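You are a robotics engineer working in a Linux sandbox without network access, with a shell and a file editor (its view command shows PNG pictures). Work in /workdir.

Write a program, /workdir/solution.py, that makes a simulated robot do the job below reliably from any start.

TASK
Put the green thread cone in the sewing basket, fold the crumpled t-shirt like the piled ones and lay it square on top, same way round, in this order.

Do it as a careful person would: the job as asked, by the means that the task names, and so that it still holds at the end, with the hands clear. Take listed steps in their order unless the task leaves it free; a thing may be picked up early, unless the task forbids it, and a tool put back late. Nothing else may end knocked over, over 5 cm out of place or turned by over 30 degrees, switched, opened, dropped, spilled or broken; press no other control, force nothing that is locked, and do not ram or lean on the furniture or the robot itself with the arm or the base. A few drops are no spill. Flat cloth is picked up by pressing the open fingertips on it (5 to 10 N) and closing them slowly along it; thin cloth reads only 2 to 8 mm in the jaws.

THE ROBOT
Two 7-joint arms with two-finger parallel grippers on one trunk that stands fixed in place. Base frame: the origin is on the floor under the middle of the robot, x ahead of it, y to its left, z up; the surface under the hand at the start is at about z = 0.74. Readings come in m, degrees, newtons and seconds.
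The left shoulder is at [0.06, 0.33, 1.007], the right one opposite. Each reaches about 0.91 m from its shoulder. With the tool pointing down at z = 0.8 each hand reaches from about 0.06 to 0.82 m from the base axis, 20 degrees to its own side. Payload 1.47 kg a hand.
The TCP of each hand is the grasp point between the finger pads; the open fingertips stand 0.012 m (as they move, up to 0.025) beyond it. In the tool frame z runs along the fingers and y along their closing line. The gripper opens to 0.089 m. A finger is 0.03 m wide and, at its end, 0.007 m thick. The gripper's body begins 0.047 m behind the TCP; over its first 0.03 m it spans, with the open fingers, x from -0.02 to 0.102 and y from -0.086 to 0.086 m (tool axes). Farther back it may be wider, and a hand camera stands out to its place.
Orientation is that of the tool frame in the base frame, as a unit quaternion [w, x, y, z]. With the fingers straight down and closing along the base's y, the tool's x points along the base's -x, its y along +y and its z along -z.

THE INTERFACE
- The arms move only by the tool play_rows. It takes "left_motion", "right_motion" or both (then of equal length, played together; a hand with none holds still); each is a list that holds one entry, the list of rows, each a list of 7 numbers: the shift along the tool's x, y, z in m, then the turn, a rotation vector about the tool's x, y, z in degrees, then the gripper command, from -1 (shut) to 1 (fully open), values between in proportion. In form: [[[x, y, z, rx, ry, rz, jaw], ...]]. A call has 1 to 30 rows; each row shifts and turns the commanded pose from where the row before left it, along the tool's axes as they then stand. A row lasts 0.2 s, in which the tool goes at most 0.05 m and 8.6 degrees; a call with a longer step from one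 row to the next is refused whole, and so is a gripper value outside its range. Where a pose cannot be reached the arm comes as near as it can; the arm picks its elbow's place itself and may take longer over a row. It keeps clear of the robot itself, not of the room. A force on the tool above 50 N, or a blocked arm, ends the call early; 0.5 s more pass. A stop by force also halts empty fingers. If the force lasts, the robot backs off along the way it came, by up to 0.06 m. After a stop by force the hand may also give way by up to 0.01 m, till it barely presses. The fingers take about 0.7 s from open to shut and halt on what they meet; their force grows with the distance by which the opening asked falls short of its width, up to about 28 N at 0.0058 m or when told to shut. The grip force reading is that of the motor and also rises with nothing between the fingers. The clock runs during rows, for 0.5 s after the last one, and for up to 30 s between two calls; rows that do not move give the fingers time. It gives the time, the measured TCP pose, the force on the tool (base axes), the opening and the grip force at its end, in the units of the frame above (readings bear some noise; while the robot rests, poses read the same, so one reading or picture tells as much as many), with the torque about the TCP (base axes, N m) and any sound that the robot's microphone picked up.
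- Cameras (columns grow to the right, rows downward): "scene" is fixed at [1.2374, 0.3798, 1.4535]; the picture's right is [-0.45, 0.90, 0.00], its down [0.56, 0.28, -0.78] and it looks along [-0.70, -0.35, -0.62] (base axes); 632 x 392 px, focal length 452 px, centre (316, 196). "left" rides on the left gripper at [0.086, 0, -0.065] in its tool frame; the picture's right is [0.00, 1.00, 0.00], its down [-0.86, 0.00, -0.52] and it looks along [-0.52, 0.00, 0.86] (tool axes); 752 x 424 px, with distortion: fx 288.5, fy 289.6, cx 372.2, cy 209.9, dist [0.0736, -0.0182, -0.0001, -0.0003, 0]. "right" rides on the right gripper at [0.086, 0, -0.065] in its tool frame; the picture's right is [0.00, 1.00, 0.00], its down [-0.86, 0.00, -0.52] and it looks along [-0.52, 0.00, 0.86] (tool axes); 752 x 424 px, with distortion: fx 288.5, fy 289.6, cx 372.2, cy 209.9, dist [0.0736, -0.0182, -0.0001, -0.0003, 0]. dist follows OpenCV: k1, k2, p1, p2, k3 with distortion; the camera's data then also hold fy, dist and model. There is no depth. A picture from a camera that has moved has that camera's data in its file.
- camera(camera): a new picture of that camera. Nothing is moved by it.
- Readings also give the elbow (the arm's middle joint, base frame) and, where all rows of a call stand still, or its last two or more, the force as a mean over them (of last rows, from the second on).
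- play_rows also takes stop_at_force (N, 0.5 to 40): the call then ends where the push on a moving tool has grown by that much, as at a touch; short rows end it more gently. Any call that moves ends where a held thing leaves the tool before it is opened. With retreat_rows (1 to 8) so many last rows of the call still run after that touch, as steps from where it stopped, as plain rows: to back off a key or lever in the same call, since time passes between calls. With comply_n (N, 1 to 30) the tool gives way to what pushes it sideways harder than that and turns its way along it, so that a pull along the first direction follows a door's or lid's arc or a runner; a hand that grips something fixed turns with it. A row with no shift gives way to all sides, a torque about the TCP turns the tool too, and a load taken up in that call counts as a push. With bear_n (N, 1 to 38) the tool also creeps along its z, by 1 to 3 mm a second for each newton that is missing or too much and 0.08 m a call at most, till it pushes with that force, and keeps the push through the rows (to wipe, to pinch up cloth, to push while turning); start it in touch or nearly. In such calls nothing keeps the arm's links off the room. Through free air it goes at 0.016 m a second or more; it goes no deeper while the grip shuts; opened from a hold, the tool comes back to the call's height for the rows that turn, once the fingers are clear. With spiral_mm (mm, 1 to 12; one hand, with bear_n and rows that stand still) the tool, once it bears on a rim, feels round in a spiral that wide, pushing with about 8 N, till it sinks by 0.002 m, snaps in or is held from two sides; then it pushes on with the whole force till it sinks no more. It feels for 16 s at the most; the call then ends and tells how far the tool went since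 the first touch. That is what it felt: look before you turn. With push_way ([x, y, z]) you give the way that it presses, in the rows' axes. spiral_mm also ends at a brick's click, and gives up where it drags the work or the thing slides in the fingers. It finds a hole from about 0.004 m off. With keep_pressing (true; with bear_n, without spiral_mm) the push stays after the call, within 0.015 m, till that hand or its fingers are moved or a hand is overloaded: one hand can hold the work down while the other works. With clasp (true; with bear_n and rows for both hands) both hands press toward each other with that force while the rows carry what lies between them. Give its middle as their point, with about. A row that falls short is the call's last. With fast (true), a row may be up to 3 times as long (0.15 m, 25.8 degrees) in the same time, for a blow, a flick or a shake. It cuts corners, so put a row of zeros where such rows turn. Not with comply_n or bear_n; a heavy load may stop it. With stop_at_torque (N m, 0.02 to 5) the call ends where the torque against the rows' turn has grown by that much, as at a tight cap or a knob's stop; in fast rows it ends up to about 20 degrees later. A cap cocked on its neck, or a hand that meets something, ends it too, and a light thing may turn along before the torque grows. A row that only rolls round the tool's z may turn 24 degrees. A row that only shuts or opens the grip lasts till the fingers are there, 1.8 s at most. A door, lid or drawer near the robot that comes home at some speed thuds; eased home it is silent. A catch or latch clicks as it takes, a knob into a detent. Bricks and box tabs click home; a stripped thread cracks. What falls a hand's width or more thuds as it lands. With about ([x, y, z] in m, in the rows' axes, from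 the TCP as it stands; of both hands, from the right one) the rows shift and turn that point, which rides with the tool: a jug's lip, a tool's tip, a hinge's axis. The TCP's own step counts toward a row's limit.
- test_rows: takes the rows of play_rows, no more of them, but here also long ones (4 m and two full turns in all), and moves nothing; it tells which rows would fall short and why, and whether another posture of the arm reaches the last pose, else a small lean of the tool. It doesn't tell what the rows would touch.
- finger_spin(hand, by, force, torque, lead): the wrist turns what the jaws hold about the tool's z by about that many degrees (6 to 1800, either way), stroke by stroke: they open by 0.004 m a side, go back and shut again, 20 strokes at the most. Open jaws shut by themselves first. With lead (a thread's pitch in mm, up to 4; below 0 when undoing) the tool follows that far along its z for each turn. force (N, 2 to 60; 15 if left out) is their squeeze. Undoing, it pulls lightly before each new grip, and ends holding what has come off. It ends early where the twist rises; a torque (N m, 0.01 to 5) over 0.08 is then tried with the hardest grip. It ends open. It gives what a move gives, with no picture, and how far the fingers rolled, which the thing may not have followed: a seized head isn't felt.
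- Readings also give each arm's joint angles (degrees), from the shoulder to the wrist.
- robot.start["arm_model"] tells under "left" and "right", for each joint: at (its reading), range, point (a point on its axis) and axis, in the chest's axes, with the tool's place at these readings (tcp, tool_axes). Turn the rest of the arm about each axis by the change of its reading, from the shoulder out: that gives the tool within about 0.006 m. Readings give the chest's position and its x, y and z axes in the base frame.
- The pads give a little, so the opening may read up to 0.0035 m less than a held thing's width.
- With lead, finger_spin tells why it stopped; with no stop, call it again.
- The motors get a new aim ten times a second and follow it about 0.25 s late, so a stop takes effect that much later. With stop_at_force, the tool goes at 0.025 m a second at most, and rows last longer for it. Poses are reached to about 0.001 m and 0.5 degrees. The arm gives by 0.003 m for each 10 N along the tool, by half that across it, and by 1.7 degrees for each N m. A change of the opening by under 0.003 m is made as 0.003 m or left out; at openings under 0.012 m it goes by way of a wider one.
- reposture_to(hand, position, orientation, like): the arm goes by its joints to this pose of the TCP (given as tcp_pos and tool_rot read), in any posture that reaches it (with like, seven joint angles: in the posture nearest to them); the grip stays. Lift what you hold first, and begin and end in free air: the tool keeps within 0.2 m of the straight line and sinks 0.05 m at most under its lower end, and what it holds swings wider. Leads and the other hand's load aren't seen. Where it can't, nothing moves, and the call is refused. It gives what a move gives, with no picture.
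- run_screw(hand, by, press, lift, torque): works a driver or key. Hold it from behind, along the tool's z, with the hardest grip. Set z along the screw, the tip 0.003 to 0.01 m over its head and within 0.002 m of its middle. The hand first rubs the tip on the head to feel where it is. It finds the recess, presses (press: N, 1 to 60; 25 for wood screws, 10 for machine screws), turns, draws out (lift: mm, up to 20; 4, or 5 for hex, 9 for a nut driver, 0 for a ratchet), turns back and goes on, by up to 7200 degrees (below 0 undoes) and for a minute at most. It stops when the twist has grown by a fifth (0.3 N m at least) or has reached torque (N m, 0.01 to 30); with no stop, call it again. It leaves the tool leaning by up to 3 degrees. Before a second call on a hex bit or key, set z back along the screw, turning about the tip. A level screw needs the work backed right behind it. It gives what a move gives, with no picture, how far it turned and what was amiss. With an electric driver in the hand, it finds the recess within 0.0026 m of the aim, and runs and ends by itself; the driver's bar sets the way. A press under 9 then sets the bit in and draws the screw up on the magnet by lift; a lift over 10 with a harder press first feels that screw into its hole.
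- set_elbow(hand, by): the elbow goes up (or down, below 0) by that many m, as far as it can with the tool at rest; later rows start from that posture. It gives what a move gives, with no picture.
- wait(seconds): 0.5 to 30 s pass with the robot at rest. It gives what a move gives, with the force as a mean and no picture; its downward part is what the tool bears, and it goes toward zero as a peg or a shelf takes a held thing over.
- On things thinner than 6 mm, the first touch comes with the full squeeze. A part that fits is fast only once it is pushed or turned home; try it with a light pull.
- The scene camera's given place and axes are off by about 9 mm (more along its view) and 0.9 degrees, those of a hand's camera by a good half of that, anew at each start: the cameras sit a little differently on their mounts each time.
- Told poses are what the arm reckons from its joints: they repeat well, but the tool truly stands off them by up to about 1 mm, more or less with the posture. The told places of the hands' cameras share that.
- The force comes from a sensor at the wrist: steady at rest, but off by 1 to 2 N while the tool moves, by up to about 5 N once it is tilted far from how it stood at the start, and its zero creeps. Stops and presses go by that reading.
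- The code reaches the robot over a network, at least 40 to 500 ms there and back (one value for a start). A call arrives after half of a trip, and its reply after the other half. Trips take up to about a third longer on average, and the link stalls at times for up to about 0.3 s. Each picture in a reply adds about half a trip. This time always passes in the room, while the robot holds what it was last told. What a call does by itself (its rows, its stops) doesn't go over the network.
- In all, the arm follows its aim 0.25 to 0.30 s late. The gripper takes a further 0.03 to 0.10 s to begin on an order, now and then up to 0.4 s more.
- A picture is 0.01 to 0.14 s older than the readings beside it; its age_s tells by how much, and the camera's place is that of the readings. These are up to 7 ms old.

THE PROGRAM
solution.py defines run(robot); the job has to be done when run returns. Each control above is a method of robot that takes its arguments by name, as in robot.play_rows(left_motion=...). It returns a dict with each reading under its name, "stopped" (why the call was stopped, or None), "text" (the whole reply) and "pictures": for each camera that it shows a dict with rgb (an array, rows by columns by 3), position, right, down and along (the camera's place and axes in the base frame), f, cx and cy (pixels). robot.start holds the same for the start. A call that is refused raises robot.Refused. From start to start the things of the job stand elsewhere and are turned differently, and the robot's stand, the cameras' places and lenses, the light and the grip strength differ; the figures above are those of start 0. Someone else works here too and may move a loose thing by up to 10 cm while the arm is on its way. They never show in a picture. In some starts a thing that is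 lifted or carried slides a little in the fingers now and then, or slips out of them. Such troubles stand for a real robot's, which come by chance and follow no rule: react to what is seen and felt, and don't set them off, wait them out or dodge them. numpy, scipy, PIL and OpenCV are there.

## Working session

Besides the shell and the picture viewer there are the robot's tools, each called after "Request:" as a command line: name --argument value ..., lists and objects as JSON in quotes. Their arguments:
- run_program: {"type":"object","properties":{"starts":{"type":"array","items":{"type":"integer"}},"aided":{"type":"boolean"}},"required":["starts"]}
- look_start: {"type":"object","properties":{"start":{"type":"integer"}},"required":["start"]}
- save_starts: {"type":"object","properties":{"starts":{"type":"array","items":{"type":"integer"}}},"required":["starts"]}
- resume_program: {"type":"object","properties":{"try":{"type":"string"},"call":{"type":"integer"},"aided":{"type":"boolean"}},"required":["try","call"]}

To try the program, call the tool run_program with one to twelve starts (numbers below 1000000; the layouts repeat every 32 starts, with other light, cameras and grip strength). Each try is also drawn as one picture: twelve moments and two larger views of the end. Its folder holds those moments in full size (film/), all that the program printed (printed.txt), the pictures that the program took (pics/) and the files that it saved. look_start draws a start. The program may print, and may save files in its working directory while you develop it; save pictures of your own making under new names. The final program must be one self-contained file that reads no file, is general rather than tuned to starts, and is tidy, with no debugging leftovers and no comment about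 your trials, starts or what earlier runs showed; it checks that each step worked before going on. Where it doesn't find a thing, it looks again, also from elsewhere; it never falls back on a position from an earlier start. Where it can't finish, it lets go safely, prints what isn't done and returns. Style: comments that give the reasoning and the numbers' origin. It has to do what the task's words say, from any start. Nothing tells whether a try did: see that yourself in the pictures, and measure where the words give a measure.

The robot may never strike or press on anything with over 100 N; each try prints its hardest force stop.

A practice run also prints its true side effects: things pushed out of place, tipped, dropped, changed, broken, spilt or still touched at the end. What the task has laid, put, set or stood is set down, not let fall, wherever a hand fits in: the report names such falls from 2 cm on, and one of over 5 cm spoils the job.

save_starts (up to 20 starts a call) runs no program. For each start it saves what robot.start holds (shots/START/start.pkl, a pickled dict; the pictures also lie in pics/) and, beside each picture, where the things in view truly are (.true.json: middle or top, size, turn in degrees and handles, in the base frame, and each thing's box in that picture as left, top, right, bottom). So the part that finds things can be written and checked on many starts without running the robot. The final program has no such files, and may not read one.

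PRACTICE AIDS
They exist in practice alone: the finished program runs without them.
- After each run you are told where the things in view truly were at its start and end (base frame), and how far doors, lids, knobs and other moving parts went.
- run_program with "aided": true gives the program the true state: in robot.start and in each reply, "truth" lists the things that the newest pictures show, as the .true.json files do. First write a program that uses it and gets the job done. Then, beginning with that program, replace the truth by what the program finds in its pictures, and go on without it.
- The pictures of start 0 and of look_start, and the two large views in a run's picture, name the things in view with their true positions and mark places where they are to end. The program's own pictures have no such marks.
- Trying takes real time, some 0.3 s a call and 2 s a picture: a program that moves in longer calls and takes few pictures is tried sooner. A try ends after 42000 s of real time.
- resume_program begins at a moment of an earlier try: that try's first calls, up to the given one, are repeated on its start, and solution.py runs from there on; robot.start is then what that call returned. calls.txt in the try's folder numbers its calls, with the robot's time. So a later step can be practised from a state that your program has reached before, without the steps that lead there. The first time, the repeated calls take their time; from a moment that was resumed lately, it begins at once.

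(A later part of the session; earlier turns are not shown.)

```bash
cd /workdir && cat src/d_bench.py src/e_cone.py
```

```text
# ------------------------------------------------------------- the workplace

BASKET_HEIGHT, CONE_HEIGHT = 0.05, 0.086      # as the cameras measure them
# The ray, in the tool's axes, through the middle of that part of a hand camera's
# picture which the open fingers leave free (rows 0 to 268), and the camera's place.
FREE_RAY, CAMERA = unit((-0.325, 0.0, 0.98)), np.array([0.086, 0.0, -0.065])


def nearer_hand(xy):
    return "left" if xy[1] > 0.1 else "right"


class Pile:
    def __init__(self, centre, up, length, width, dot):
        self.centre, self.up, self.length, self.width, self.dot = centre, up, length, width, dot
        self.outline = rectangle(centre, up, length, width)


class Bench:
    """Knows where things are, and moves the hands among them."""

    def __init__(self, robot):
        self.arms = Arms(robot)
        self.fix = {hand: np.zeros(6) for hand in HANDS}
        self.table = 0.74                     # until a hand has felt it
        self.pile_level = self.table + 0.035  # of the pile's print, until the camera has measured it
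        self.pile = self.basket = None
        self.edge = 0.3
        self.centre = np.array([0.55, 0.0])   # of the free room between basket and pile

    @property
    def pile_top(self):
        """The pile's rounded edges and its collar stand a little higher than its print."""
        return self.pile_level + 0.008

    # ---- moving

    def obstacles(self):
        """Outlines with the height of their tops."""
        found = [(self.pile.outline, self.pile_top)] if self.pile else []
        if self.basket is not None:
            found += [(self.basket, self.table + BASKET_HEIGHT),
                      (rectangle(middle(self.basket), direction(0), 0.07, 0.07), self.table + CONE_HEIGHT + 0.01)]
        return found

    def clear(self, s):
        """Whether the hand keeps off table, pile and basket in this pose."""
        points = hand_points(s)
        if points[4:, 2].min() < self.table + 0.02:
            return False
        for outline, top in self.obstacles():
            for i, p in enumerate(points):
                margin = 0.001 if i < 4 else 0.008
                if p[2] < top + margin - 0.006 and depth_in(outline, p) > -margin:
                    return False
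        return True

    def rest(self, hand):
        """A pose beside the work, out of the other arm's way and out of its camera's."""
        y = SIDE[hand] * max(0.3, SIDE[hand] * self.centre[1] + 0.37)
        return pose((0.42, y), self.table + 0.3, 180.0 + 25 * SIDE[hand], gap=OPEN)

    def go_alone(self, hand, goal):
        """Take one hand to a pose, and the other to rest: farther out than usual if the first needs the room."""
        other, busy = OTHER[hand], arm_balls(hand, goal)
        aside = self.rest(other)
        for _ in range(4):
            if gap_between(busy, arm_balls(other, aside)) < 0.08:
                aside[XY] += (-0.02, 0.05 * SIDE[other])
        self.go(**{hand: goal, other: aside})

    def raised(self, hand, s):
        return within_reach(hand, changed(s, z=max(s[Z], self.table + 0.15)))

    def routes(self, goals):
        """Ways to the goals over the things on the table: directly or by way of rest, both at once or in turn."""
        def orders(legs):
            yield [dict(zip(legs, poses)) for poses in zip(*legs.values())]
            for hands in itertools.permutations(legs) if len(legs) == 2 else ():
                yield [{hand: s} for hand in hands for s in legs[hand]]

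        at = self.arms.at
        leave = {h: [self.raised(h, at[h]), self.rest(h)] for h in goals}
        arrive = {h: [self.raised(h, s), s] for h, s in goals.items()}
        for stations in itertools.chain(orders({h: leave[h][:1] + arrive[h] for h in goals}),
                                        (a + b for a in orders(leave) for b in orders(arrive))):
            paths = {h: [at[h]] for h in goals}
            for station in stations:
                for hand, path in paths.items():
                    path.append(station.get(hand, path[-1]))
            yield {h: path[1:] for h, path in paths.items()}

    def go(self, **goals):
        """Take empty hands to poses."""
        arms = self.arms
        for attempt in range(2):
            for paths in self.routes(goals):
                if arms.feasible(**paths):
                    arms.move(**paths)
                    for hand, goal in goals.items():
                        if goal[Z] > self.table + 0.22:
                            arms.untwist(hand)
                    return
            if attempt == 0:
                # Long moves can wind an arm up; it is unwound at its resting place.
                arms.move(**{h: [self.raised(h, arms.at[h])] for h in goals})
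                for hand in HANDS:
                    if not arms.holds(hand):
                        arms.reset(hand, self.rest(hand))
        raise Trouble("no way for the %s hand" % " and the ".join(goals))

    def grips(self, hand, xy, way, gap, z=None, slack=45):
        """Poses that pinch at xy, closing along way or up to slack degrees off it, each with a cost; the best first.

        The hand leans only about its closing line, so that both fingertips touch."""
        found = []
        for twist in range(-slack, slack + 1, 15):
            for yaw in yaws_closing_along(hand, xy, direction(heading(way) + twist)):
                for lean in (-20, -10, 0, 10, 20, 30, 40):
                    camera = -direction(yaw)
                    s = pose(xy + camera * 0.012 * np.clip(lean / 20, -1, 1), 0.0, yaw, lean * camera, gap)
                    s[Z] = (self.table if z is None else z) + 0.001 + 0.8 * finger_drop(s)
                    cost = abs(twist) + 0.8 * abs(lean) + 0.15 * yaw_strain(hand, s) - 8 * SIDE[hand] * camera[1]
                    if reachable(hand, s) and yaw_strain(hand, s) < 150:
                        found.append((cost, s))
        return [(cost, s) for cost, s in sorted(found, key=lambda option: option[0]) if self.clear(s)]

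    def best_pair(self, options):
        """Of each hand's paths, listed with their costs, the cheapest two that leave the arms room; or None."""
        left, right = ([(cost, path, [arm_balls(hand, s) for s in path]) for cost, path in options[hand][:50]]
                       for hand in HANDS)
        for a, b in sorted(itertools.product(left, right), key=lambda pair: pair[0][0] + pair[1][0]):
            if all(gap_between(*balls) > 0.022 for balls in zip(a[2], b[2])):
                return a[0] + b[0], {"left": a[1], "right": b[1]}
        return None

    def press(self, **goals):
        """Lower hands the last bit on to the cloth; one that meets a thick layer stays on top of it."""
        arms = self.arms
        while goals and arms.move(touch=12.0, **{h: [s] for h, s in goals.items()}):
            del goals[max(goals, key=lambda h: arms.force(h)[2])]

    def pinch(self, grips, ends=None):
        """Press the open fingertips on the cloth and shut them; with ends, the hands slide there as they shut."""
        arms = self.arms
        self.go(**{h: changed(s, z=s[Z] + 0.02) for h, s in grips.items()})
        self.press(**grips)
        paths = {}
        for hand in grips:
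            s = arms.at[hand]
            shift = ends[hand][XY] - grips[hand][XY] if ends else np.zeros(2)
            paths[hand] = [changed(s, xy=s[XY] + shift * k, gap=s[GAP] * (1 - k)) for k in (0.25, 0.5, 0.75, 1, 1)]
        arms.move(**{h: path if ends else path[-1:] for h, path in paths.items()})
        if not all(arms.holds(hand) for hand in grips):
            raise Trouble("a hand missed the cloth")

    def release(self, *hands):
        """Open a little and draw the fingers straight out of the cloth."""
        paths = {}
        for hand in hands:
            s = changed(self.arms.at[hand], gap=0.03)
            out = within_reach(hand, backed(s, 0.05))
            paths[hand] = [s, out, within_reach(hand, changed(out, z=out[Z] + 0.06))]
        self.arms.move(step=0.03, **paths)

    def let_go(self):
        """After a mishap: put down what the hands hold, and take them to their resting places."""
        arms = self.arms
        for hand in HANDS:
            try:
                if arms.holds(hand):
                    s = arms.at[hand]
                    xy = np.clip(s[XY], self.centre - (0.1, 0.1), self.centre + (0.02, 0.1))
                    if s[Z] > self.table + 0.06:
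                        arms.move(**{hand: [within_reach(hand, changed(s, xy=xy, z=self.table + 0.13, lean=(0, 0)))]})
                        arms.move(touch=5.0, **{hand: [changed(arms.at[hand], z=self.table + 0.02)]})
                s = changed(arms.at[hand], gap=max(arms.width(hand) + 0.02, 0.03))
                s[GAP] = min(s[GAP], OPEN)
                arms.move(**{hand: [s, s, within_reach(hand, changed(s, z=max(s[Z], self.table + 0.15)))]})
                arms.reset(hand, self.rest(hand))
            except (Trouble, arms.robot.Refused):
                continue

    # ---- looking

    def view(self, hand):
        return View(self.arms.picture(hand), self.fix[hand])

    def look_pose(self, hand, xy, distance):
        """A pose that has a place in the middle of the camera's free view, as near straight down as the arm reaches."""
        out = unit(xy - SHOULDER[hand][:2])
        for extra in (0, 4, -4, 8, -8, 12, -12, 16, -16, 20, -20, 25, -25, 30, -30, 40):
            s = pose((0, 0), 0, 180.0, np.array([18.0, 0.0]) + extra * out, OPEN)
            s[:3] = np.r_[xy, self.table] - axes(s) @ (distance * FREE_RAY + CAMERA - (0, 0, TIP))
            if SPAN_MIN + 0.05 < span(hand, s) < SPAN_MAX - 0.02:
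                return s
        raise Trouble("the %s camera can't be brought over a place" % hand)

    def look(self, hand, xy, distance=0.6):
        goal = self.look_pose(hand, np.asarray(xy), distance)
        if self.arms.holds(OTHER[hand]):
            self.go(**{hand: goal})
        else:
            self.go_alone(hand, goal)
        return self.view(hand)

    def see_basket(self, view):
        """Update the basket's outline, if the picture shows all of it: its rim is a full rectangle."""
        for outline in patches(view.map(self.table + BASKET_HEIGHT), BLUE, 0.012):
            centre, way, length, width = box_around(outline)
            if 0.16 < length < 0.24 and 0.12 < width < 0.2 and view.shows(outline, self.table + BASKET_HEIGHT):
                self.basket = rectangle(centre, way, length, width)
                return True
        return False

    def see_pile(self, view):
        """Update the pile: a yellow rectangle with the print's red dot in its middle and green words under that."""
        rgb = view.map(self.pile_level)
        for outline in patches(rgb, YELLOW, 0.03):
            centre, way, length, width = box_around(outline)
            dot = mark_on(rgb, outline, RED, 15)
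            if (dot is not None and dist(dot, centre) < 0.04 and length < 0.3
                    and area(outline) > 0.82 * length * width and view.shows(outline, self.pile_level)):
                words = words_on(rgb, outline)
                if abs(way @ unit(dot - words)) < 0.7:
                    way, length, width = perp(way), width, length
                self.pile = Pile(centre, way * np.sign(way @ (dot - words)), length, width, dot)
                return True
        return False

    def cloth_in(self, view, height=0.005):
        """The largest piece of yellow on the table that is not the pile, or None."""
        z = self.table + height
        rgb = view.map(z)
        rgb[:max(0, int(to_cell((self.edge - 0.06, 0))[1]))] = 0
        corners = [np.r_[p, level] for p in self.pile.outline for level in (self.table, self.pile_top)]
        hidden = cv2.convexHull(view.places(view.pixels(corners), z).astype(np.float32))[:, 0]
        rgb[morph(filled(hidden), cv2.MORPH_DILATE, 0.004)] = 0
        near = [o for o in patches(rgb, YELLOW, 0.004) if dist(middle(o), self.centre) < 0.45]
        return Cloth(near[0], mark_on(rgb, near[0], RED, 15)) if near else None

    def look_at_cloth(self, xy=None, distance=0.64, height=0.005):
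        """Look at the shirt; again, and from farther off, if a part of it is out of the picture."""
        xy = self.centre if xy is None else xy
        for attempt in range(3):
            view = self.look("right", xy, min(distance + 0.05 * attempt, 0.72))
            cloth = self.cloth_in(view, height)
            if cloth and (attempt == 2 or view.shows(cloth.outline, self.table + height)):
                return cloth
            xy = (cloth.outline.min(0) + cloth.outline.max(0)) / 2 if cloth else self.centre - (0.1 * attempt, 0.1)
        raise Trouble("the shirt is not to be seen")

    # ---- getting to know the place

    def survey(self):
        """Find basket, pile and the table's near edge, and the free room between them."""
        arms = self.arms
        for hand in HANDS:
            arms.reset(hand, pose((0.45, 0.26 * SIDE[hand] - 0.04), self.table + 0.46, 180.0, (22, 0)))
        for hand, see, y in (("left", self.see_basket, 0.38), ("right", self.see_pile, -0.4)):
            for place in ((0.55, y), (0.7, y), (0.4, y), (0.55, y / 2), (0.55, 1.4 * y)):
                self.go(**{hand: self.look_pose(hand, np.array(place), 0.68)})
                if see(self.view(hand)):
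                    break
            else:
                raise Trouble("the %s is not to be seen" % ("basket" if hand == "left" else "pile"))
        self.centre[1] = (self.basket[:, 1].min() + self.pile.outline[:, 1].max()) / 2
        self.calibrate()
        view = self.look("right", (0.45, self.centre[1]), 0.64)
        self.edge = near_edge(view.map(self.table), (0.55, self.centre[1]))
        self.centre[0] = self.hem_line() + LENGTH / 2

    def hem_line(self):
        """The x where the flat shirt begins: on the table, and not so near that the arms are cramped."""
        return max(self.edge + 0.02, 0.34)

    def folding_place(self):
        """Where the flat shirt is to lie: clear of pile and basket, and as near the middle as that allows.

        Each side is folded by both hands, so each arm has to reach across to the other's hem corner."""
        def cost(frame):
            inside = max(depth_in(outline, p) for outline, _ in self.obstacles() for p in frame.place(Fit.points[::3]))
            return (10 * max(0.0, inside + 0.025) + abs(frame.origin[1]) + 0.3 * abs(frame.place(FLOWER)[1])
                    + 0.003 * abs(frame.angle))

        return min((Frame((max(self.edge + 0.02 + HEM[1] * abs(direction(angle)[1]), self.hem_line()), y), angle)
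                    for angle in range(-20, 21, 5) for y in self.centre[1] + np.arange(-0.15, 0.151, 0.01)), key=cost)

    def calibrate(self):
        """Find how the right camera sits on its mount, and the pile's height, from views of the pile's red dot."""
        dot = np.r_[self.pile.dot, self.pile_level]
        facing = 180.0 + heading(dot[:2] - SHOULDER["right"][:2])
        seen = []
        for turn, height, aside in ((0, 0.36, 0.12), (-80, 0.34, 0.0), (-80, 0.13, 0.0), (0, 0.13, 0.0),
                                    (80, 0.13, 0.0), (80, 0.34, 0.0), (0, 0.36, -0.12)):
            s = pose(dot[:2] + aside * direction(facing - 90), dot[2] + height, facing + turn, gap=OPEN)
            self.go(right=within_reach("right", s))
            view = View(self.arms.picture("right"))
            pixel = view.spot(RED, dot, 0.04)
            if pixel is not None:
                seen.append((view, pixel))

        def misses(x):
            for view, _ in seen:
                view.mount(x[:6])
            # In units of the errors to expect: half a pixel; 5 mm and 0.01 rad on the mount; 0.02 m for the dot.
            return np.r_[np.ravel([view.pixels(x[6:]) - pixel for view, pixel in seen]) / 0.5,
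                         x[:3] / 0.005, x[3:6] / 0.01, (x[6:] - dot) / 0.02]

        if len(seen) >= 4:
            x = least_squares(misses, np.r_[np.zeros(6), dot], loss="soft_l1", x_scale=0.01).x
            self.fix["right"], self.pile_level = x[:6], x[8]
        self.see_pile(self.look("right", self.pile.centre, 0.45))


# ------------------------------------------------------------------ the cone

class ConeJob:
    def __init__(self, bench):
        self.bench, self.arms = bench, bench.arms

    def see(self, view):
        """Place of the cone in a picture, and its way if it looks long from there; or None."""
        bench, z = self.bench, self.bench.table + 0.035
        for blob in sorted(view.blobs(GREEN, 40), key=len, reverse=True):
            places = view.places(blob, z)
            centre, way, length, width = box_around(places)
            # Seen from above it is 0.048 m across, from the side 0.07 m long; walls and lettering are neither.
            if 0.025 < width < 0.075 and length < 0.17 and bench.edge - 0.03 < centre[0] < bench.edge + 0.7:
                return places.mean(0), way if length > 1.35 * width else None
        return None

    def find(self):
        """Search the table, then look straight down on the cone: only a lying one looks long from there."""
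        bench = self.bench
        for shift in ((-0.08, -0.1), (0.0, 0.3), (0.0, -0.4), (0.2, 0.0), (-0.2, 0.0)):
            place = bench.centre + shift
            found = self.see(bench.look(nearer_hand(place), place, 0.66))
            for _ in range(3):
                if found is None:
                    break
                place = found[0]
                found = self.see(bench.look(nearer_hand(place), place, 0.36))
                if found and dist(found[0], place) < 0.025:
                    return found
        raise Trouble("the thread cone is not to be seen")

    def grips(self, hand, xy, way):
        """Grips round the middle of a standing cone or across a lying one, with the fingers clear of the shirt."""
        bench = self.bench
        if way is not None:
            options = bench.grips(hand, xy, perp(way), 0.075, bench.table + 0.004, slack=0)
        else:
            options = bench.grips(hand, xy, perp(xy - SHOULDER[hand][:2]), 0.075, bench.table + 0.022, slack=90)

        def on_shirt(s):
            return self.shirt is not None and max(depth_in(self.shirt.outline, p) for p in hand_points(s)[:4]) > -0.005

        return sorted((s for _, s in options if np.linalg.norm(s[LEAN]) <= 30), key=on_shirt)

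    def setting_down(self, hand, grip, xy, goal):
        """The grip carried from xy to a goal. It may turn about the vertical only, so the cone stays upright."""
        options = []
        for turn in range(-120, 121, 15):
            frame = Frame(goal, turn)
            s = changed(grip, xy=frame.place(grip[XY] - xy), yaw=grip[YAW] + turn, lean=frame.turned(grip[LEAN]))
            if all(reachable(hand, changed(s, z=s[Z] + lift)) for lift in (0.0, 0.09)) and yaw_strain(hand, s) < 140:
                options.append(s)
        return min(options, key=lambda s: yaw_strain(hand, s), default=None)

    def plan(self, xy, way):
        """Hand, grip and goal: the basket if one hand reaches both, else a free place that both hands reach."""
        bench = self.bench
        goals = [middle(bench.basket)]
        between = [np.array([x, y]) for x in np.arange(bench.edge + 0.06, 0.62, 0.02) for y in np.arange(-0.2, 0.3, 0.02)]
        things = [outline for outline, _ in bench.obstacles()] + ([self.shirt.outline] if self.shirt else [])
        between = [p for p in between if max(depth_in(outline, p) for outline in things) < -0.055]
        goals += sorted(between, key=lambda p: max(dist(p, SHOULDER[h][:2]) for h in HANDS))[:5]
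        for goal in goals:
            for hand in HANDS:
                for grip in self.grips(hand, xy, way)[:6]:
                    high = changed(grip, z=grip[Z] + 0.09)
                    if reachable(hand, high) and self.setting_down(hand, grip, xy, goal) is not None:
                        return hand, grip, goal
        raise Trouble("the thread cone is out of reach")

    def carry(self, xy, way):
        bench, arms = self.bench, self.arms
        hand, grip, goal = self.plan(xy, way)
        into_basket = depth_in(bench.basket, goal) > 0
        # 0.09 m takes the fingertips over the cone, and the cone's foot over the heap and the basket's rim.
        above = changed(grip, z=grip[Z] + 0.09)
        bench.go_alone(hand, above)
        found = self.see(bench.view(hand))
        if found is None or dist(found[0], xy) > 0.022:
            raise Trouble("the thread cone has moved")
        arms.move(step=0.03, **{hand: [changed(grip, z=grip[Z] + 0.07)]})
        if arms.move(touch=8.0, **{hand: [grip]}):
            raise Trouble("the fingers met something on their way down")
        arms.move(**{hand: [changed(grip, gap=0.0)]})
        if arms.width(hand) < 0.015:
            raise Trouble("the hand missed the thread cone")
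        down = self.setting_down(hand, changed(grip, gap=0.0), xy, goal)
        arms.move(step=0.03, **{hand: [changed(above, gap=0.0), changed(down, z=above[Z])]})
        if into_basket:
            self.follow_basket(hand, down)
            down = changed(down, xy=arms.at[hand][XY])
        if arms.width(hand) < 0.015:
            raise Trouble("the thread cone slipped out of the fingers")
        arms.move(step=0.02, **{hand: [changed(down, z=down[Z] + 0.03)]})
        arms.move(touch=3.0, **{hand: [changed(down, z=down[Z] - 0.012)]})
        loose = changed(arms.at[hand], gap=arms.width(hand) + 0.025)
        arms.move(step=0.03, **{hand: [loose] * 3 + [changed(loose, z=above[Z] + 0.01)]})

    def follow_basket(self, hand, down):
        """From above the basket: see that it is still there, and go after it if it isn't."""
        bench, was = self.bench, middle(self.bench.basket)
        view = bench.view(hand)
        blobs = view.blobs(BLUE, 300)
        if blobs:
            seen = box_around(view.places(np.vstack(blobs), bench.table + BASKET_HEIGHT))[0]
            # The fingers hide its near part, which shifts what is seen of it by up to 0.03 m.
            if dist(seen, was) > 0.035:
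                bench.basket = bench.basket + seen - was
                self.arms.move(step=0.03, **{hand: [changed(self.arms.at[hand], xy=down[XY] + seen - was)]})

    def run(self):
        bench = self.bench
        self.shirt = bench.look_at_cloth(height=0.02)
        for _ in range(8):
            try:
                xy, way = self.find()
                if depth_in(bench.basket, xy) > -0.1:
                    bench.see_basket(bench.look("left", middle(bench.basket), 0.5))
                if depth_in(bench.basket, xy) > 0.015:
                    return
                self.carry(xy, way)
            except Trouble:
                bench.let_go()
        raise Trouble("the thread cone is not in the basket")
```

```bash
cd /workdir && cat src/f_spread.py src/g_fold.py
```

```text
# ------------------------------------------------------- spreading the shirt

HEM_GRIP, INSET = "diagonal", 0.014


class Hold:
    """Two corners to lift the shirt by, how far it hangs under them, and how far apart they can be at most."""

    def __init__(self, kind, corners, drop, widest, left_first=None):
        self.kind, self.corners, self.drop, self.widest = kind, corners, drop, widest
        self.left_first = left_first      # whether the first corner is meant for the left hand; None: either


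class Spreader:
    """Brings the shirt to lie flat and face down, its hem toward the robot.

    Hung from any two points and trailed on to the table, it shows true corners on its far side. From those it
    gets to the sleeves' tips; hung from them it shows its hem, and hung from that it falls flat."""

    def __init__(self, bench):
        self.bench, self.arms = bench, bench.arms
        self.history = []                 # the kinds of hold so far

    def drag_out(self, corners):
        """Hang the shirt from one corner, so that it comes undone, and trail it across the table."""
        bench, arms = self.bench, self.arms
        options = [(30 * rank + cost, hand, grip) for rank, corner in enumerate(corners) for hand in HANDS
                   for cost, grip in bench.grips(hand, corner.xy + INSET * corner.inward, corner.inward, 0.04, slack=90)]
        if not options:
            raise Trouble("no corner of the shirt is within reach")
        _, hand, grip = min(options, key=lambda option: option[0])
        side = SIDE[hand]
        bench.go_alone(hand, bench.raised(hand, grip))
        bench.pinch({hand: grip})
        x, y, yaw = bench.hem_line() + 0.12, bench.centre[1], 180.0 + 20 * side
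        # The shirt is 0.5 m at its longest.
        path = [changed(arms.at[hand], z=bench.table + 0.15),
                pose((x, y - 0.14 * side), bench.table + 0.52, yaw, (20, -25 * side)),
                pose((x, y + 0.15 * side), bench.table + 0.07, yaw, (5, -15 * side)),
                pose((x, y + 0.2 * side), bench.table + 0.025, yaw, (0, -10 * side))]
        arms.move(**{hand: [within_reach(hand, s) for s in path]})
        bench.release(hand)

    def holds(self, cloth, fit):
        """Ways to lift the shirt, the most promising first."""
        face_up, last = fit.face_up(), self.history[-1:]
        # Laid face down with its hem near, the shirt has its left side (+1) in the left hand.
        left_first = None if face_up is None else not face_up
        found = []
        if fit.shows_hem():
            found.append(Hold("hem", [fit.hem_corner(side) for side in (1, -1)], LENGTH, 2 * HEM[1], left_first))
        if fit.shows_sleeves():
            sleeves = Hold("sleeves", [fit.sleeve_tip(side) for side in (1, -1)], 0.33, 2 * SLEEVE[1], left_first)
            found.insert(len(found) if last == ["sleeves"] or face_up is None else 0, sleeves)
        a, b, apex = cloth.extremes()
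        a, b = sorted((a, b), key=lambda corner: corner.share - 0.5 * dist(corner.xy, apex.xy))
        # After a lay, the corners farthest apart are those just let go: they would only give the same again.
        pairs = [(a, b), (apex, a), (apex, b)] if last in ([], ["drag"], ["mishap"]) else [(apex, a), (apex, b)]
        if self.history[-3:] != ["corners"] * 3:
            found += [Hold("corners", pair, 0.38, 0.5) for pair in pairs if dist(pair[0].xy, pair[1].xy) > 0.22]
        return [hold for hold in found if None not in hold.corners]

    def grips_for(self, kind, left, right):
        bench, line = self.bench, unit(left.xy - right.xy)
        if line[1] < -0.25:               # the arms would cross
            return None
        options = {}
        for hand, corner in (("left", left), ("right", right)):
            if kind == "hem" and HEM_GRIP == "along":
                up = perp(line) * np.sign(perp(line) @ corner.inward)
                grips = bench.grips(hand, corner.xy - 0.018 * SIDE[hand] * line + 0.003 * up, line, 0.04, slack=45)
            else:
                grips = bench.grips(hand, corner.xy + INSET * corner.inward, corner.inward, 0.04, slack=90)
            # The hands will turn with the line between them till that lies square to the robot.
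            options[hand] = sorted(((cost + 0.4 * max(0.0, abs(s[YAW] - wrap(heading(line) - 90.0) - 180.0) - 60),
                                     [s, bench.raised(hand, s)]) for cost, s in grips),
                                   key=lambda option: option[0])
        return bench.best_pair(options)

    def take(self, hold):
        """Pinch both corners. Returns whether each is in the hand that it is meant for; None if out of reach."""
        options = []
        for first in (True, False):
            pair = self.grips_for(hold.kind, *(hold.corners if first else hold.corners[::-1]))
            if pair:
                options.append((hold.left_first not in (None, first), *pair))
        if not options:
            return None
        swapped, _, paths = min(options, key=lambda option: option[:2])
        self.bench.pinch({hand: path[0] for hand, path in paths.items()})
        return not swapped

    def poses(self, xy, height, half, yaws, lean, angle=0.0):
        """Both hands either side of a point."""
        across = direction(angle + 90)
        found = {}
        for hand in HANDS:
            out = SIDE[hand] * across
            s = within_reach(hand, pose(xy + half * out, self.bench.table + height, yaws[hand] + angle,
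                                        lean * direction(angle) - (12 if half < 0.13 else 3) * out))
            plain = 180.0 + azimuth(hand, s)
            s[YAW] = np.clip(s[YAW], plain - 120, plain + 120)
            while not self.bench.clear(s):
                s[Z] += 0.005
            found[hand] = s
        return found

    def through(self, *stations, **options):
        return self.arms.move(**{hand: [poses[hand] for poses in stations] for hand in HANDS}, **options)

    def lift(self):
        """Raise both hands off the table; returns half their distance and their yaws for a square lay."""
        at = self.arms.at
        line = at["left"][:3] - at["right"][:3]
        angle, half = wrap(heading(line) - 90.0), max(0.46 * np.linalg.norm(line), 0.09)
        yaws = {hand: at[hand][YAW] - angle for hand in HANDS}
        top = max(self.bench.table + 0.13, *(at[hand][Z] for hand in HANDS))
        stations = [{hand: within_reach(hand, changed(at[hand], xy=at[hand][XY] - 0.04 * SIDE[hand] * line[:2], z=top))
                     for hand in HANDS}]
        if abs(angle) > 45:
            # With one hand behind the other, they come side by side before they go higher.
            stations.append(self.poses(at["right"][XY] + line[:2] / 2, 0.16, half, yaws, 0, 35 * np.sign(angle)))
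        self.through(*stations, step=0.035)
        return half, yaws

    def lay(self, hold):
        """Hang the shirt between the hands, draw it taut, and trail it on to the table toward the robot."""
        bench, arms, drop = self.bench, self.arms, hold.drop
        frame = bench.folding_place() if hold.kind == "hem" else Frame((bench.hem_line(), bench.centre[1]), 0.0)
        half, yaws = self.lift()
        near, far = 0.012, drop + 0.04
        while any(far_out(h, frame.place((far, SIDE[h] * half)), bench.table + drop + 0.02) for h in HANDS):
            far -= 0.01
        high = self.poses(frame.place((far, 0)), drop + 0.02, half, yaws, 15, frame.angle)
        between = (arms.at["left"][XY] + arms.at["right"][XY]) / 2
        self.through(self.poses((between + 2 * frame.place((far, 0))) / 3, drop, half, yaws, 15, frame.angle), high)
        # Slack cloth pulls with under 1 N; taut, the force rises at once.
        self.through({h: changed(s, xy=frame.place((far, SIDE[h] * max(hold.widest / 2, half)))) for h, s in high.items()},
                     step=0.005, touch=2.5)
        if not all(arms.holds(hand) for hand in HANDS):
            raise Trouble("the shirt slipped out of a hand")
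        half = dist(arms.at["left"][XY], arms.at["right"][XY]) / 2 - 0.004
        self.through(*(self.poses(frame.place((near + k * (far - near), 0)), height, half, yaws, 30, frame.angle)
                       for k, height in ((0.55, 0.55 * drop), (0.1, 0.045), (0.0, 0.016))), step=0.035)
        bench.release(*HANDS)

    def change_hands(self, hold):
        """Turn the shirt about: put the corners down one behind the other, and take each with the other hand."""
        bench = self.bench
        half, yaws = self.lift()
        near = bench.hem_line() + 0.03
        half = min(half, (0.72 - near) / 2)              # either hand can pinch as far out as x = 0.72 m
        side = -1.0 if bench.centre[1] > 0 else 1.0      # they go to the side nearer to the robot's middle
        end = np.array([near + half, bench.centre[1] + 0.12 * side])
        start = end - (0, 0.24 * side)
        angle = 84.0 * side
        self.through(self.poses(start, 0.28, half, yaws, 0, angle / 2), self.poses(start, 0.25, half, yaws, 0, angle),
                     self.poses(end, 0.02, half, yaws, 0, angle))
        put = {hand: self.arms.at[hand][XY].copy() for hand in HANDS}
        bench.release(*HANDS)
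        cloth = bench.look_at_cloth()
        corners = [cloth.corner(put[hand] - start, put[hand], 0.06) for hand in ("right", "left")]
        if None in corners or not self.take(Hold(hold.kind, corners, hold.drop, hold.widest, True)):
            raise Trouble("the shirt could not be taken the other way round")

    def is_flat(self, fit):
        """Face down, both sides straight, at its full length (the hem may be curled) and with both sleeves out."""
        local = fit.frame.local(fit.cloth.points)
        tips = [fit.sleeve_tip(side) for side in (1, -1)]
        # A sleeve's true tip is sharp; where it is tucked under, the outline is round or the corner lies too low.
        sleeves_out = all(tip and tip.share < 0.39 and abs(fit.frame.local(tip.xy)[1]) > 0.175
                          and fit.frame.local(tip.xy)[0] > local[:, 0].max() - 0.14 for tip in tips)
        return (fit.face_up() is False and abs(wrap(fit.frame.angle)) < 35 and np.ptp(local[:, 0]) > LENGTH - 0.035
                and min(fit.side_share(side, 0.04, 0.2) for side in (1, -1)) > 0.7 and sleeves_out)

    def step(self, cloth, fit):
        """Lift the shirt once and lay it down again; returns the kind of hold."""
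        a, b, apex = cloth.extremes()
        if dist(a.xy, b.xy) < 0.28:
            # A heap is taken where it is nearest.
            self.drag_out([cloth.corner((-1, 0)), a, b, apex])
            return "drag"
        for hold in self.holds(cloth, fit):
            as_meant = self.take(hold)
            if as_meant is not None:
                if hold.kind == "sleeves" and not as_meant:
                    self.change_hands(hold)
                self.lay(hold)
                return hold.kind
        self.drag_out([a, b, apex] if self.history[-1:] == ["drag"] else [apex, a, b])
        return "drag"

    def run(self):
        bench = self.bench
        for _ in range(10):
            try:
                cloth = bench.look_at_cloth()
                fit = Fit(cloth)
                if self.is_flat(fit):
                    return fit
                self.history.append(self.step(cloth, fit))
            except Trouble:
                self.history.append("mishap")
                bench.let_go()
        raise Trouble("the shirt could not be spread out")


# --------------------------------------------------------- folding and piling

SIDE_GRIP, SIDE_BITE, END_LEAN, SWEEP, SCOOP, BITE, PUT_LEAN = "across", 0.022, 25, 0.02, 45, 0.03, 60


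class Folder:
    def __init__(self, bench, fit):
        self.bench, self.arms, self.fit = bench, bench.arms, fit

    def arcs(self, hand, start, goal, crease, inward, height, along=False, pull=0.0):
        """Paths, with their costs, that pinch the cloth at start and carry it over a crease to the goal."""
        bench, gap, options = self.bench, 0.04, []
        before, after = (crease - start) @ inward, (goal - crease) @ inward
        aside = (goal - start) - ((goal - start) @ inward) * inward
        for cost, grip in bench.grips(hand, start, perp(inward) if along else inward, gap, slack=30):
            # The inner finger stays where it presses and the outer one sweeps the edge up to it.
            closing = axes(grip)[:2, 1]
            opened = grip if along else changed(grip, xy=grip[XY] - closing * np.sign(closing @ inward) * (gap / 2 - 0.002))
            shut = changed(grip, gap=0.0)
            drawn = changed(shut, xy=grip[XY] - pull * inward, z=grip[Z] + 0.004)
            for lean in ({END_LEAN, 0} if bench.clear(opened) else ()):
                path = [drawn]
                for k in np.linspace(0, 1, 7)[1:]:
                    # The radius grows to the full length of the flap on the way up, which draws out any pleat.
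                    share = min(1.0, 2 * k)
                    radius = before + (after - before) * share
                    path.append(changed(shut, xy=drawn[XY] + share * aside + inward * (before - radius * np.cos(np.pi * k)),
                                        z=grip[Z] + 0.85 * radius * np.sin(np.pi * k) + height * k,
                                        lean=grip[LEAN] - lean * k * inward))
                path += [changed(path[-1], gap=0.02), changed(path[-1], xy=path[-1][XY] + SWEEP * inward, gap=0.02)]
                if any(far_out(hand, s[XY], s[Z]) for s in path):
                    continue
                try:
                    path = [within_reach(hand, s) for s in path]
                except Trouble:
                    continue
                if max(yaw_strain(hand, s) for s in path) < 135 and all(bench.clear(s) for s in path):
                    options.append((cost + END_LEAN - lean, [opened, shut] + path))
        return sorted(options, key=lambda option: option[0])

    def fold(self, plans):
        """Make a fold with both hands, by the cheapest of the plans."""
        bench, arms = self.bench, self.arms
        plans = [plan for plan in map(bench.best_pair, plans) if plan]
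        if not plans:
            raise Trouble("an edge of the shirt is out of reach")
        paths = min(plans, key=lambda plan: plan[0])[1]
        bench.pinch({h: path[0] for h, path in paths.items()}, {h: path[1] for h, path in paths.items()})
        arms.move(step=0.022, **{h: path[2:-2] for h, path in paths.items()})
        arms.picture("scene")
        if not all(arms.holds(hand) for hand in HANDS):
            raise Trouble("the shirt slipped out of a hand")
        if SWEEP:
            arms.move(step=0.01, **{h: [path[-2], path[-2], path[-1]] for h, path in paths.items()})
        bench.release(*HANDS)

    def fold_side(self, side):
        fit, half = self.fit, self.bench.pile.width / 2
        local = fit.frame.local(fit.cloth.points)
        # The hem may be curled, so lengths count from the collar.
        frame = Frame(fit.frame.place((local[abs(local[:, 1]) < 0.09, 0].max() - LENGTH, 0)), fit.frame.angle)
        inward, crease = -side * frame.left, frame.place((0, side * half))
        hem, tip = fit.hem_corner(side), fit.sleeve_tip(side)
        if hem is None or tip is None:
            raise Trouble("a side of the shirt is in disorder")
        along = SIDE_GRIP == "along"
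        bite = 0.008 if along else SIDE_BITE
        up, across = frame.local(hem.xy)[0] + 0.018, HEM[1] - bite
        corner = (frame.place((up, side * across)), frame.place((up, side * (2 * half - across))), crease, inward, 0.011, along)
        sleeve = (tip.xy + 0.024 * tip.inward, frame.place((SLEEVE[0] - 0.003, side * (2 * half - SLEEVE[1] + 0.028))),
                  crease, inward, 0.018)
        self.fold([{hand: self.arcs(hand, *sleeve), OTHER[hand]: self.arcs(OTHER[hand], *corner)} for hand in HANDS])
        self.fit = Fit(self.bench.look_at_cloth(frame.place((0.21, 0)), 0.55), fit.frame)

    def strip(self, cloth, frame):
        """The frame along the middle of the cloth between its two long edges, from its near end; its length and width."""
        local, facing = frame.local(cloth.points), cloth.normals @ frame.left
        low, high = local[:, 0].min(), local[:, 0].max()
        inner = (local[:, 0] > low + 0.02) & (local[:, 0] < high - 0.04)
        left, right = (np.polyfit(*local[inner & (side * facing > 0.7)].T, 1) for side in (1, -1))
        slope, offset = (left + right) / 2
        frame = Frame(frame.place((low, offset + slope * low)), frame.angle + np.degrees(np.arctan(slope)))
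        local = frame.local(cloth.points)
        end = np.median(local[(cloth.normals @ frame.up < -0.7) & (local[:, 0] < 0.04), 0])
        return (Frame(frame.place((end, 0)), frame.angle), local[:, 0].max() - end,
                np.polyval(left - right, (low + high) / 2))

    def fold_across(self):
        bench = self.bench
        frame, length, width = self.strip(self.fit.cloth, self.fit.frame)
        crease, bite = length - bench.pile.length, 0.026
        # Far out the hands would lie too flat, so the shirt is first drawn nearer, its hem over the table's edge if need be.
        pull = np.clip(max(dist(frame.place((2 * crease, SIDE[h] * 0.06)), SHOULDER[h][:2]) for h in HANDS) - 0.75, 0.0, 0.13)
        self.fold([{h: self.arcs(h, frame.place((bite, SIDE[h] * (width / 2 - 0.028))),
                                 frame.place((2 * crease - bite, SIDE[h] * (width / 2 - 0.03))),
                                 frame.place((crease, 0)), frame.up, 0.024, pull=pull) for h in HANDS}])
        return Frame(frame.place((crease - pull, 0)), frame.angle)

    def pile_up(self, frame):
        bench, arms = self.bench, self.arms
        bench.see_pile(bench.look("right", bench.pile.centre, 0.45))
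        cloth = bench.look_at_cloth(frame.place((0.11, 0)), 0.42, 0.012)
        frame, length, width = self.strip(cloth, frame)
        end, up, pile = frame.origin, frame.up, bench.pile

        def scoop(low_finger, z, way, yaw, lean, gap):
            """The pose that has the tip of the lower finger's pad at a place."""
            s = pose(low_finger, z + 0.001, yaw, lean * way, gap)
            s[XY] += way * gap / 2 * np.cos(np.radians(lean))
            s[Z] += finger_drop(s)
            return s

        yaw = 270.0 + frame.angle
        if SCOOP:
            lean = next(l for l in range(SCOOP, -30, -5) if span("right", scoop(end - 0.02 * up, bench.table, up, yaw, l, 0.06)) > 0.19)
            bench.go(right=changed(scoop(end - 0.02 * up, bench.table + 0.03, up, yaw, lean, 0.06)), left=bench.rest("left"))
            arms.move(step=0.012, right=[scoop(end - 0.02 * up, bench.table, up, yaw, lean, 0.06), scoop(end + 0.005 * up, bench.table, up, yaw, lean, 0.06)]
                      + [scoop(end + (0.005 + k * (BITE - 0.01)) * up, bench.table, up, yaw, lean, 0.06 * (1 - k)) for k in (0.2, 0.4, 0.6, 0.75, 0.9)])
            arms.move(right=[changed(arms.at["right"], gap=0.0)])
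        else:
            grip = within_reach("right", pose(end + BITE * up, bench.table + 0.003, yaw))
            bench.pinch({"right": changed(grip, xy=grip[XY] - 0.025 * up, gap=0.055)}, {"right": grip})
        bench.view("right")
        if not arms.holds("right"):
            raise Trouble("the hand missed the folded shirt")
        s, length, top = arms.at["right"], length - 0.01, bench.pile_top
        near = pile.centre - pile.up * (pile.length / 2 - 0.012)
        turned = 90.0 + heading(pile.up)
        hang = top + length + 0.02
        path = [changed(s, xy=s[XY] + 0.02 * up, z=s[Z] + 0.07), changed(s, xy=s[XY] + 0.1 * up, z=s[Z] + 0.18, lean=(0, 0)),
                changed(s, xy=s[XY] + 0.12 * up, z=hang, lean=(0, 0))]
        arms.move(step=0.03, right=[within_reach("right", p) for p in path])
        arms.picture("scene")
        path = [pose((s[XY] + 0.12 * up + pile.centre) / 2, hang, (yaw + turned) / 2),
                pose(near + pile.up * (length + 0.02), hang, turned, 10 * pile.up)]
        arms.move(step=0.03, right=[within_reach("right", p) for p in path])
        arms.picture("scene")
        for final in range(PUT_LEAN, -46, -15):
            last = pose(near, top + 0.02, turned, final * pile.up)
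            down = [within_reach("right", pose(near + pile.up * (0.5 * length + 0.015), top + 0.5 * length + 0.01, turned, 0.7 * final * pile.up)),
                    pose(near + pile.up * 0.025, last[Z] + 0.012, turned, final * pile.up), last]
            out = changed(last, xy=last[XY] - 0.03 * pile.up, z=last[Z] + 0.012, gap=0.03)
            away = [changed(last, gap=0.03)] * 3 + [out, changed(out, z=out[Z] + 0.03), within_reach("right", changed(out, z=out[Z] + 0.1))]
            if span("right", out) > 0.17 and arms.feasible(right=down + away):
                break
        arms.move(step=0.022, right=down)
        arms.picture("scene")
        arms.move(step=0.02, right=away)
        bench.look("right", pile.centre, 0.42)
        bench.look("right", pile.centre, 0.25)
        arms.picture("scene")

    def run(self):
        for side in (1, -1):
            self.fold_side(side)
        self.pile_up(self.fold_across())


def run(robot):
    bench = Bench(robot)
    try:
        bench.survey()
        ConeJob(bench).run()
        Folder(bench, Spreader(bench).run()).run()
    except Trouble as trouble:
        print("Not done:", trouble)
    bench.let_go()
```

```bash
cd /workdir && cat dev/x/lib.py; echo ------; cat dev/x/lib2.py; echo -----; cat dev/xb.py; echo ----; cat dev/xmock.py
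```

```text
def scoop_pose(low_finger, z, way, yaw, lean, gap):
    s = pose(low_finger, z + 0.001, yaw, lean * way, gap)
    s[XY] += way * gap / 2 * np.cos(np.radians(lean))
    s[Z] += finger_drop(s)
    return s

def aim(point, ray_from, yaw, distance):
    """pose with the camera looking at point from the horizontal direction ray_from"""
    s = pose((0, 0), 0, yaw, -50 * ray_from, OPEN)
    s[:3] = point - axes(s) @ (distance * unit((-0.45, 0, 0.9)) + CAMERA - (0, 0, TIP))
    return s

def packet(bench, angle=0.0, near=None):
    f = Folder(bench, None)
    cloth = bench.cloth_in(bench.view("right"), 0.012)
    return f.strip(cloth, Frame(middle(cloth.outline), angle))

def scoop_up(bench, frame, bite, lean=45, gap=0.06):
    arms = bench.arms
    end, up, yaw = frame.origin, frame.up, 270.0 + frame.angle
    sc = lambda d, dz, g: scoop_pose(end + d * up, bench.table + dz, up, yaw, lean, g)
    bench.go(right=sc(-0.02, 0.03, gap))
    arms.move(step=0.012, right=[sc(-0.02, 0, gap), sc(0.005, 0, gap)] + [sc(0.005 + k * (bite - 0.01), 0, gap * (1 - k)) for k in (0.2, 0.4, 0.6, 0.75, 0.9)])
    arms.move(right=[changed(arms.at["right"], gap=0.0)])

def final_looks(bench):
    bench.look("right", bench.pile.centre, 0.40)
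    s = within_reach("right", pose(bench.pile.centre + 0.2 * perp(bench.pile.up), bench.pile_top + 0.08, 270, -40 * perp(bench.pile.up), OPEN))
    bench.go(right=s); bench.view("right")

def scoop_at(bench, end, way, yaw, bite, lean=45, gap=0.06):
    arms = bench.arms
    sc = lambda d, dz, g: scoop_pose(end + d * way, bench.table + dz, way, yaw, lean, g)
    bench.go(right=sc(-0.02, 0.03, gap))
    arms.move(step=0.012, right=[sc(-0.02, 0, gap), sc(0.005, 0, gap)] + [sc(0.005 + k * (bite - 0.01), 0, gap * (1 - k)) for k in (0.2, 0.4, 0.6, 0.75, 0.9)])
    arms.move(right=[changed(arms.at["right"], gap=0.0)])

def spin_one(bench, centre, angle, turn, force=4.0, to=None):
    arms = bench.arms
    yaw = 180.0 + azimuth("right", pose(centre, 0.75, 180)) - turn / 2
    s = pose(centre, bench.table + 0.06, yaw, gap=OPEN)
    bench.go_alone("right", s)
    arms.move(right=[changed(s, z=bench.table + 0.02)])
    arms.move(touch=force, right=[changed(s, z=bench.table - 0.015)])
    s = arms.at["right"]
    to = centre if to is None else to
    arms.move(turn=6.0, step=0.02, right=[changed(s, yaw=yaw + turn, xy=to)])
    arms.move(right=[changed(arms.at["right"], z=bench.table + 0.08)])

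def slide_pile(bench, side, by):
    """push the pile from one side (+1 left) by a vector"""
    arms, pile = bench.arms, bench.pile
    out = side * perp(pile.up)
    yaw = heading(-out)
    yaw = 180 + wrap(yaw - 180)
    at = lambda d, z: within_reach("right", pose(pile.centre + out * (pile.width / 2 + 0.015) + d, bench.table + z, yaw, -10 * out, OPEN))
    bench.go_alone("right", at(0.03 * out, 0.1))
    arms.move(right=[at(0.03 * out, -0.004)])
    arms.move(step=0.012, right=[at(0 * out, -0.004), at(by, -0.004), at(by + 0.02 * out, 0.0), at(by + 0.03 * out, 0.12)])
    pile.centre = pile.centre + by

def lay_two(bench, frame, length, width, lean=45):
    """frame: origin at the fold edge's middle, up toward the collar"""
    arms, pile = bench.arms, bench.pile
    half, bite, gap = width / 2 - 0.026, 0.022, 0.05
    options = {}
    for h in HANDS:
        start = frame.place((bite, -SIDE[h] * half)); options[h] = []
        for cost, grip in bench.grips(h, start, frame.up, gap, slack=0):
            closing = axes(grip)[:2, 1]
            opened = changed(grip, xy=grip[XY] - closing * np.sign(closing @ frame.up) * (gap / 2 - 0.002))
            options[h].append((cost, [opened, changed(grip, gap=0.0)]))
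    paths = bench.best_pair(options)[1]
    bench.pinch({h: p[0] for h, p in paths.items()}, {h: p[1] for h, p in paths.items()})
    at = dict(arms.at)
    yaws = {h: at[h][YAW] - wrap(frame.angle + 180) for h in HANDS}
    L, top = length - bite, bench.pile_top
    def both(xy, z, angle, lean):
        across = direction(angle + 90)
        return {h: within_reach(h, pose(xy + SIDE[h] * half * across, z, yaws[h] + angle, lean * direction(angle) - 10 * SIDE[h] * across)) for h in HANDS}
    def through(*st, **k): arms.move(**{h: [s[h] for s in st] for h in HANDS}, **k)
    a0, a1 = wrap(frame.angle + 180), heading(pile.up)
    through(both(frame.place((bite + 0.02, 0)), bench.table + 0.07, a0, 0), both(frame.place((bite + 0.1, 0)), bench.table + 0.16, a0, 0),
            both(frame.place((bite + 0.15, 0)), top + L + 0.02, a0, 0), step=0.025)
    arms.picture("scene")
    near = pile.centre - pile.up * (pile.length / 2 - bite)
    P = lambda d, h, lean: both(near + pile.up * d, top + h, a1, lean)
    through(P(L - 0.02, L + 0.02, 10), step=0.025)
    through(P(L - 0.02, L - 0.01, 15), P(L / 2, L / 2 + 0.015, 35), P(0.025, 0.035, lean), P(0, 0.02, lean), step=0.02)
    bench.release(*HANDS)
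------

def edge_grips(bench, hand, xy, inward, gap=0.04, slack=0):
    found = []
    for cost, grip in bench.grips(hand, xy, inward, gap, slack=slack):
        closing = axes(grip)[:2, 1]
        opened = changed(grip, xy=grip[XY] - closing * np.sign(closing @ inward) * (gap / 2 - 0.002))
        found.append((cost, [opened, changed(grip, gap=0.0)]))
    return found

def both_views(bench):
    for h in HANDS: bench.view(h)

def take_hem(bench, bites, side_in=0.016):
    cloth = bench.cloth_in(bench.view("right")); fit = Fit(cloth)
    local = fit.frame.local(cloth.points)
    options = {}
    for h, side in (("left", -1), ("right", 1)) if abs(fit.frame.angle) > 90 else (("left", 1), ("right", -1)):
        facing = cloth.normals @ fit.frame.left * side
        v = np.median(local[(facing > 0.8) & (local[:, 0] > 0.005) & (local[:, 0] < 0.05), 1]) - side * side_in
        u = np.median(local[(abs(local[:, 1] - v + side * 0.005) < 0.012) & (local[:, 0] < 0.05), 0])
        options[h] = edge_grips(bench, h, fit.frame.place((u + bites[h], v)), fit.frame.up)
        log('   HEM', h, fit.frame.place((u, v)).round(3))
    paths = bench.best_pair(options)[1]
    bench.pinch({h: p[0] for h, p in paths.items()}, {h: p[1] for h, p in paths.items()})
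    both_views(bench)

def take_hem_along(bench, overlap, inset=0.016, gap=0.045, press=0.0):
    cloth = bench.cloth_in(bench.view("right")); fit = Fit(cloth)
    local = fit.frame.local(cloth.points)
    options = {}
    for h, side in (("left", -1), ("right", 1)) if abs(fit.frame.angle) > 90 else (("left", 1), ("right", -1)):
        facing = cloth.normals @ fit.frame.left * side
        v = np.median(local[(facing > 0.8) & (local[:, 0] > 0.005) & (local[:, 0] < 0.05), 1]) - side * inset
        u = np.median(local[(abs(local[:, 1] - v + side * 0.005) < 0.012) & (local[:, 0] < 0.05), 0])
        options[h] = [(c, [changed(s, z=s[Z] - press)]) for c, s in bench.grips(h, fit.frame.place((u + overlap[h] - 0.015, v)), fit.frame.left, gap, slack=0)]
        log('   HEM', h, fit.frame.place((u, v)).round(3))
    paths = bench.best_pair(options)[1]
    bench.pinch({h: p[0] for h, p in paths.items()})

def brush(bench, fit, z, across=0.085):
    arms = bench.arms
    local = fit.frame.local(fit.cloth.points); u = np.median(local[(abs(local[:, 1]) < 0.1) & (local[:, 0] < 0.06), 0])
    at = lambda h, du, z: pose(fit.frame.place((u + du, SIDE[h] * across)), bench.table + z, 180 + wrap(2 * fit.frame.angle) / 2 + 90 * SIDE[h], (0, -5 * SIDE[h]))
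    bench.go(**{h: at(h, 0.055, 0.03) for h in HANDS})
    arms.move(step=0.012, **{h: [at(h, 0.055, z), at(h, 0.005, z)] for h in HANDS})
    both_views(bench)
    arms.move(step=0.012, **{h: [at(h, -0.03, z), at(h, -0.035, 0.05)] for h in HANDS})
-----
# usage: xb.py expfile try:call ... : builds solution.py = src + aid + saved bench states + experiment
import sys,glob,pickle,re,numpy as np
np.set_printoptions(legacy='1.25') if hasattr(np,'exceptions') and int(np.__version__[0])>1 else None
def lit(v):
    if isinstance(v,dict): return '{'+','.join('%r:%s'%(k,lit(x)) for k,x in v.items())+'}'
    if isinstance(v,np.ndarray): return 'np.array(%r)'%v.round(5).tolist()
    return repr(float(v)) if v is not None else 'None'
states=[]
for a in sys.argv[2:]:
    t,c=a.split(':'); f=glob.glob('runs/%s/%03d_*.pkl'%(t,int(c)))[0]; st=pickle.load(open(f,'rb'))[3]
    calls=open('runs/%s/calls.txt'%t).read().splitlines()
    states.append('%r:%s'%(a,lit({k:v for k,v in st.items() if k in('fix','table','pile_level','pile','basket','edge','centre','at')})))
src=''.join(open(f).read() for f in sorted(glob.glob('src/[a-g]_*.py')))+open('dev/aid.py').read()
src+='\nSTATES={'+',\n'.join(states)+'}\n'+'''
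def run(robot):
    spy=Spy(robot)
    first=spy.wait(seconds=0.5); spy.start=first
    key=min(STATES,key=lambda k:sum(dist(tcp(STATES[k]['at'][h]),first[h+'_tcp_pos']) for h in HANDS)); st=STATES[key]
    log('resumed',key)
    bench=Bench(spy)
    for k,v in st.items():
        if k=='pile': bench.pile=Pile(v['centre'],v['up'],v['length'],v['width'],v['dot'])
        elif k=='at': bench.arms.at=dict(v)
        else: setattr(bench,k,v)
    try: experiment(bench,key)
    except Trouble as t: print('Not done:',t)
'''+open(sys.argv[1]).read()
open('solution.py','w').write(src)
----
# kinematic dry run of an experiment: prints span / table / arm-gap faults; pictures come from the saved pkls
import sys,pickle,os,glob,numpy as np
src=open('/workdir/solution.py').read(); os.makedirs('/tmp/mock',exist_ok=True); os.chdir('/tmp/mock'); open('log.txt','w')
G={'__name__':'s'}; exec(compile(src,'solution.py','exec'),G); globals().update({k:v for k,v in G.items() if k[0]!='_'})
key=sys.argv[1]; t,c=key.split(':'); P=pickle.load(open(glob.glob('/workdir/runs/%s/%03d_*.pkl'%(t,int(c)))[0],'rb'))
class Mock:
    class Refused(Exception): pass
    def __init__(s):
        s.s={h:STATES[key]['at'][h] for h in HANDS}; s.p={h:tcp(s.s[h]) for h in HANDS}; s.R={h:axes(s.s[h]) for h in HANDS}; s.w={h:0.089 for h in HANDS}; s.t=0; s.start=s.reply()
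    def reply(s,**k):
        d=dict(time=s.t,stopped=None,text='',pictures={})
        for h in HANDS: d.update({h+'_tcp_pos':s.p[h].tolist(),h+'_tool_rot':np.roll(Rotation.from_matrix(s.R[h]).as_quat(),1).tolist(),h+'_force':[0,0,0],h+'_gripper_width':max(s.w[h],0.003),h+'_joint angles':[0]*7})
        d.update(k); return d
    def wait(s,**k): return s.reply()
    def test_rows(s,**k): return dict(text='ok')
    def reposture_to(s,hand,position,orientation,like):
        s.p[hand]=np.array(position); s.R[hand]=Rotation.from_quat(np.roll(orientation,-1)).as_matrix(); return s.reply()
    def play_rows(s,**k):
        m={a[:-7]:v[0] for a,v in k.items() if a.endswith('_motion')}; worst=1
        for i in range(len(next(iter(m.values())))):
            for h,rows in m.items():
                r=rows[i]; assert k.get('fast') or (np.linalg.norm(r[:3])<=0.05 and np.linalg.norm(r[3:6])<=8.6),r
                s.p[h]=s.p[h]+s.R[h]@r[:3]; s.R[h]=s.R[h]@Rotation.from_rotvec(np.radians(r[3:6])).as_matrix(); s.w[h]=(r[6]+1)/2*0.089
            q={h:Arms.measured(type('A',(),dict(reading=s.reply()))(),h,s.w[h]) for h in HANDS}
            worst=min(worst,gap_between(*(arm_balls(h,q[h]) for h in HANDS)))
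            for h in m:
                if not 0.17<span(h,q[h])<0.645: print('span',h,round(span(h,q[h]),3),q[h].round(2))
            s.t+=0.2
        if worst<0.01: print('arm gap',round(worst,3),[x.round(2) for x in q.values()])
        return s.reply()
    def camera(s,camera): return dict(pictures={camera:P[0]})
G['run'](Mock()); print(''.join(l[:150].rstrip()+'\n' for l in open('log.txt') if l[0]==' '))
```

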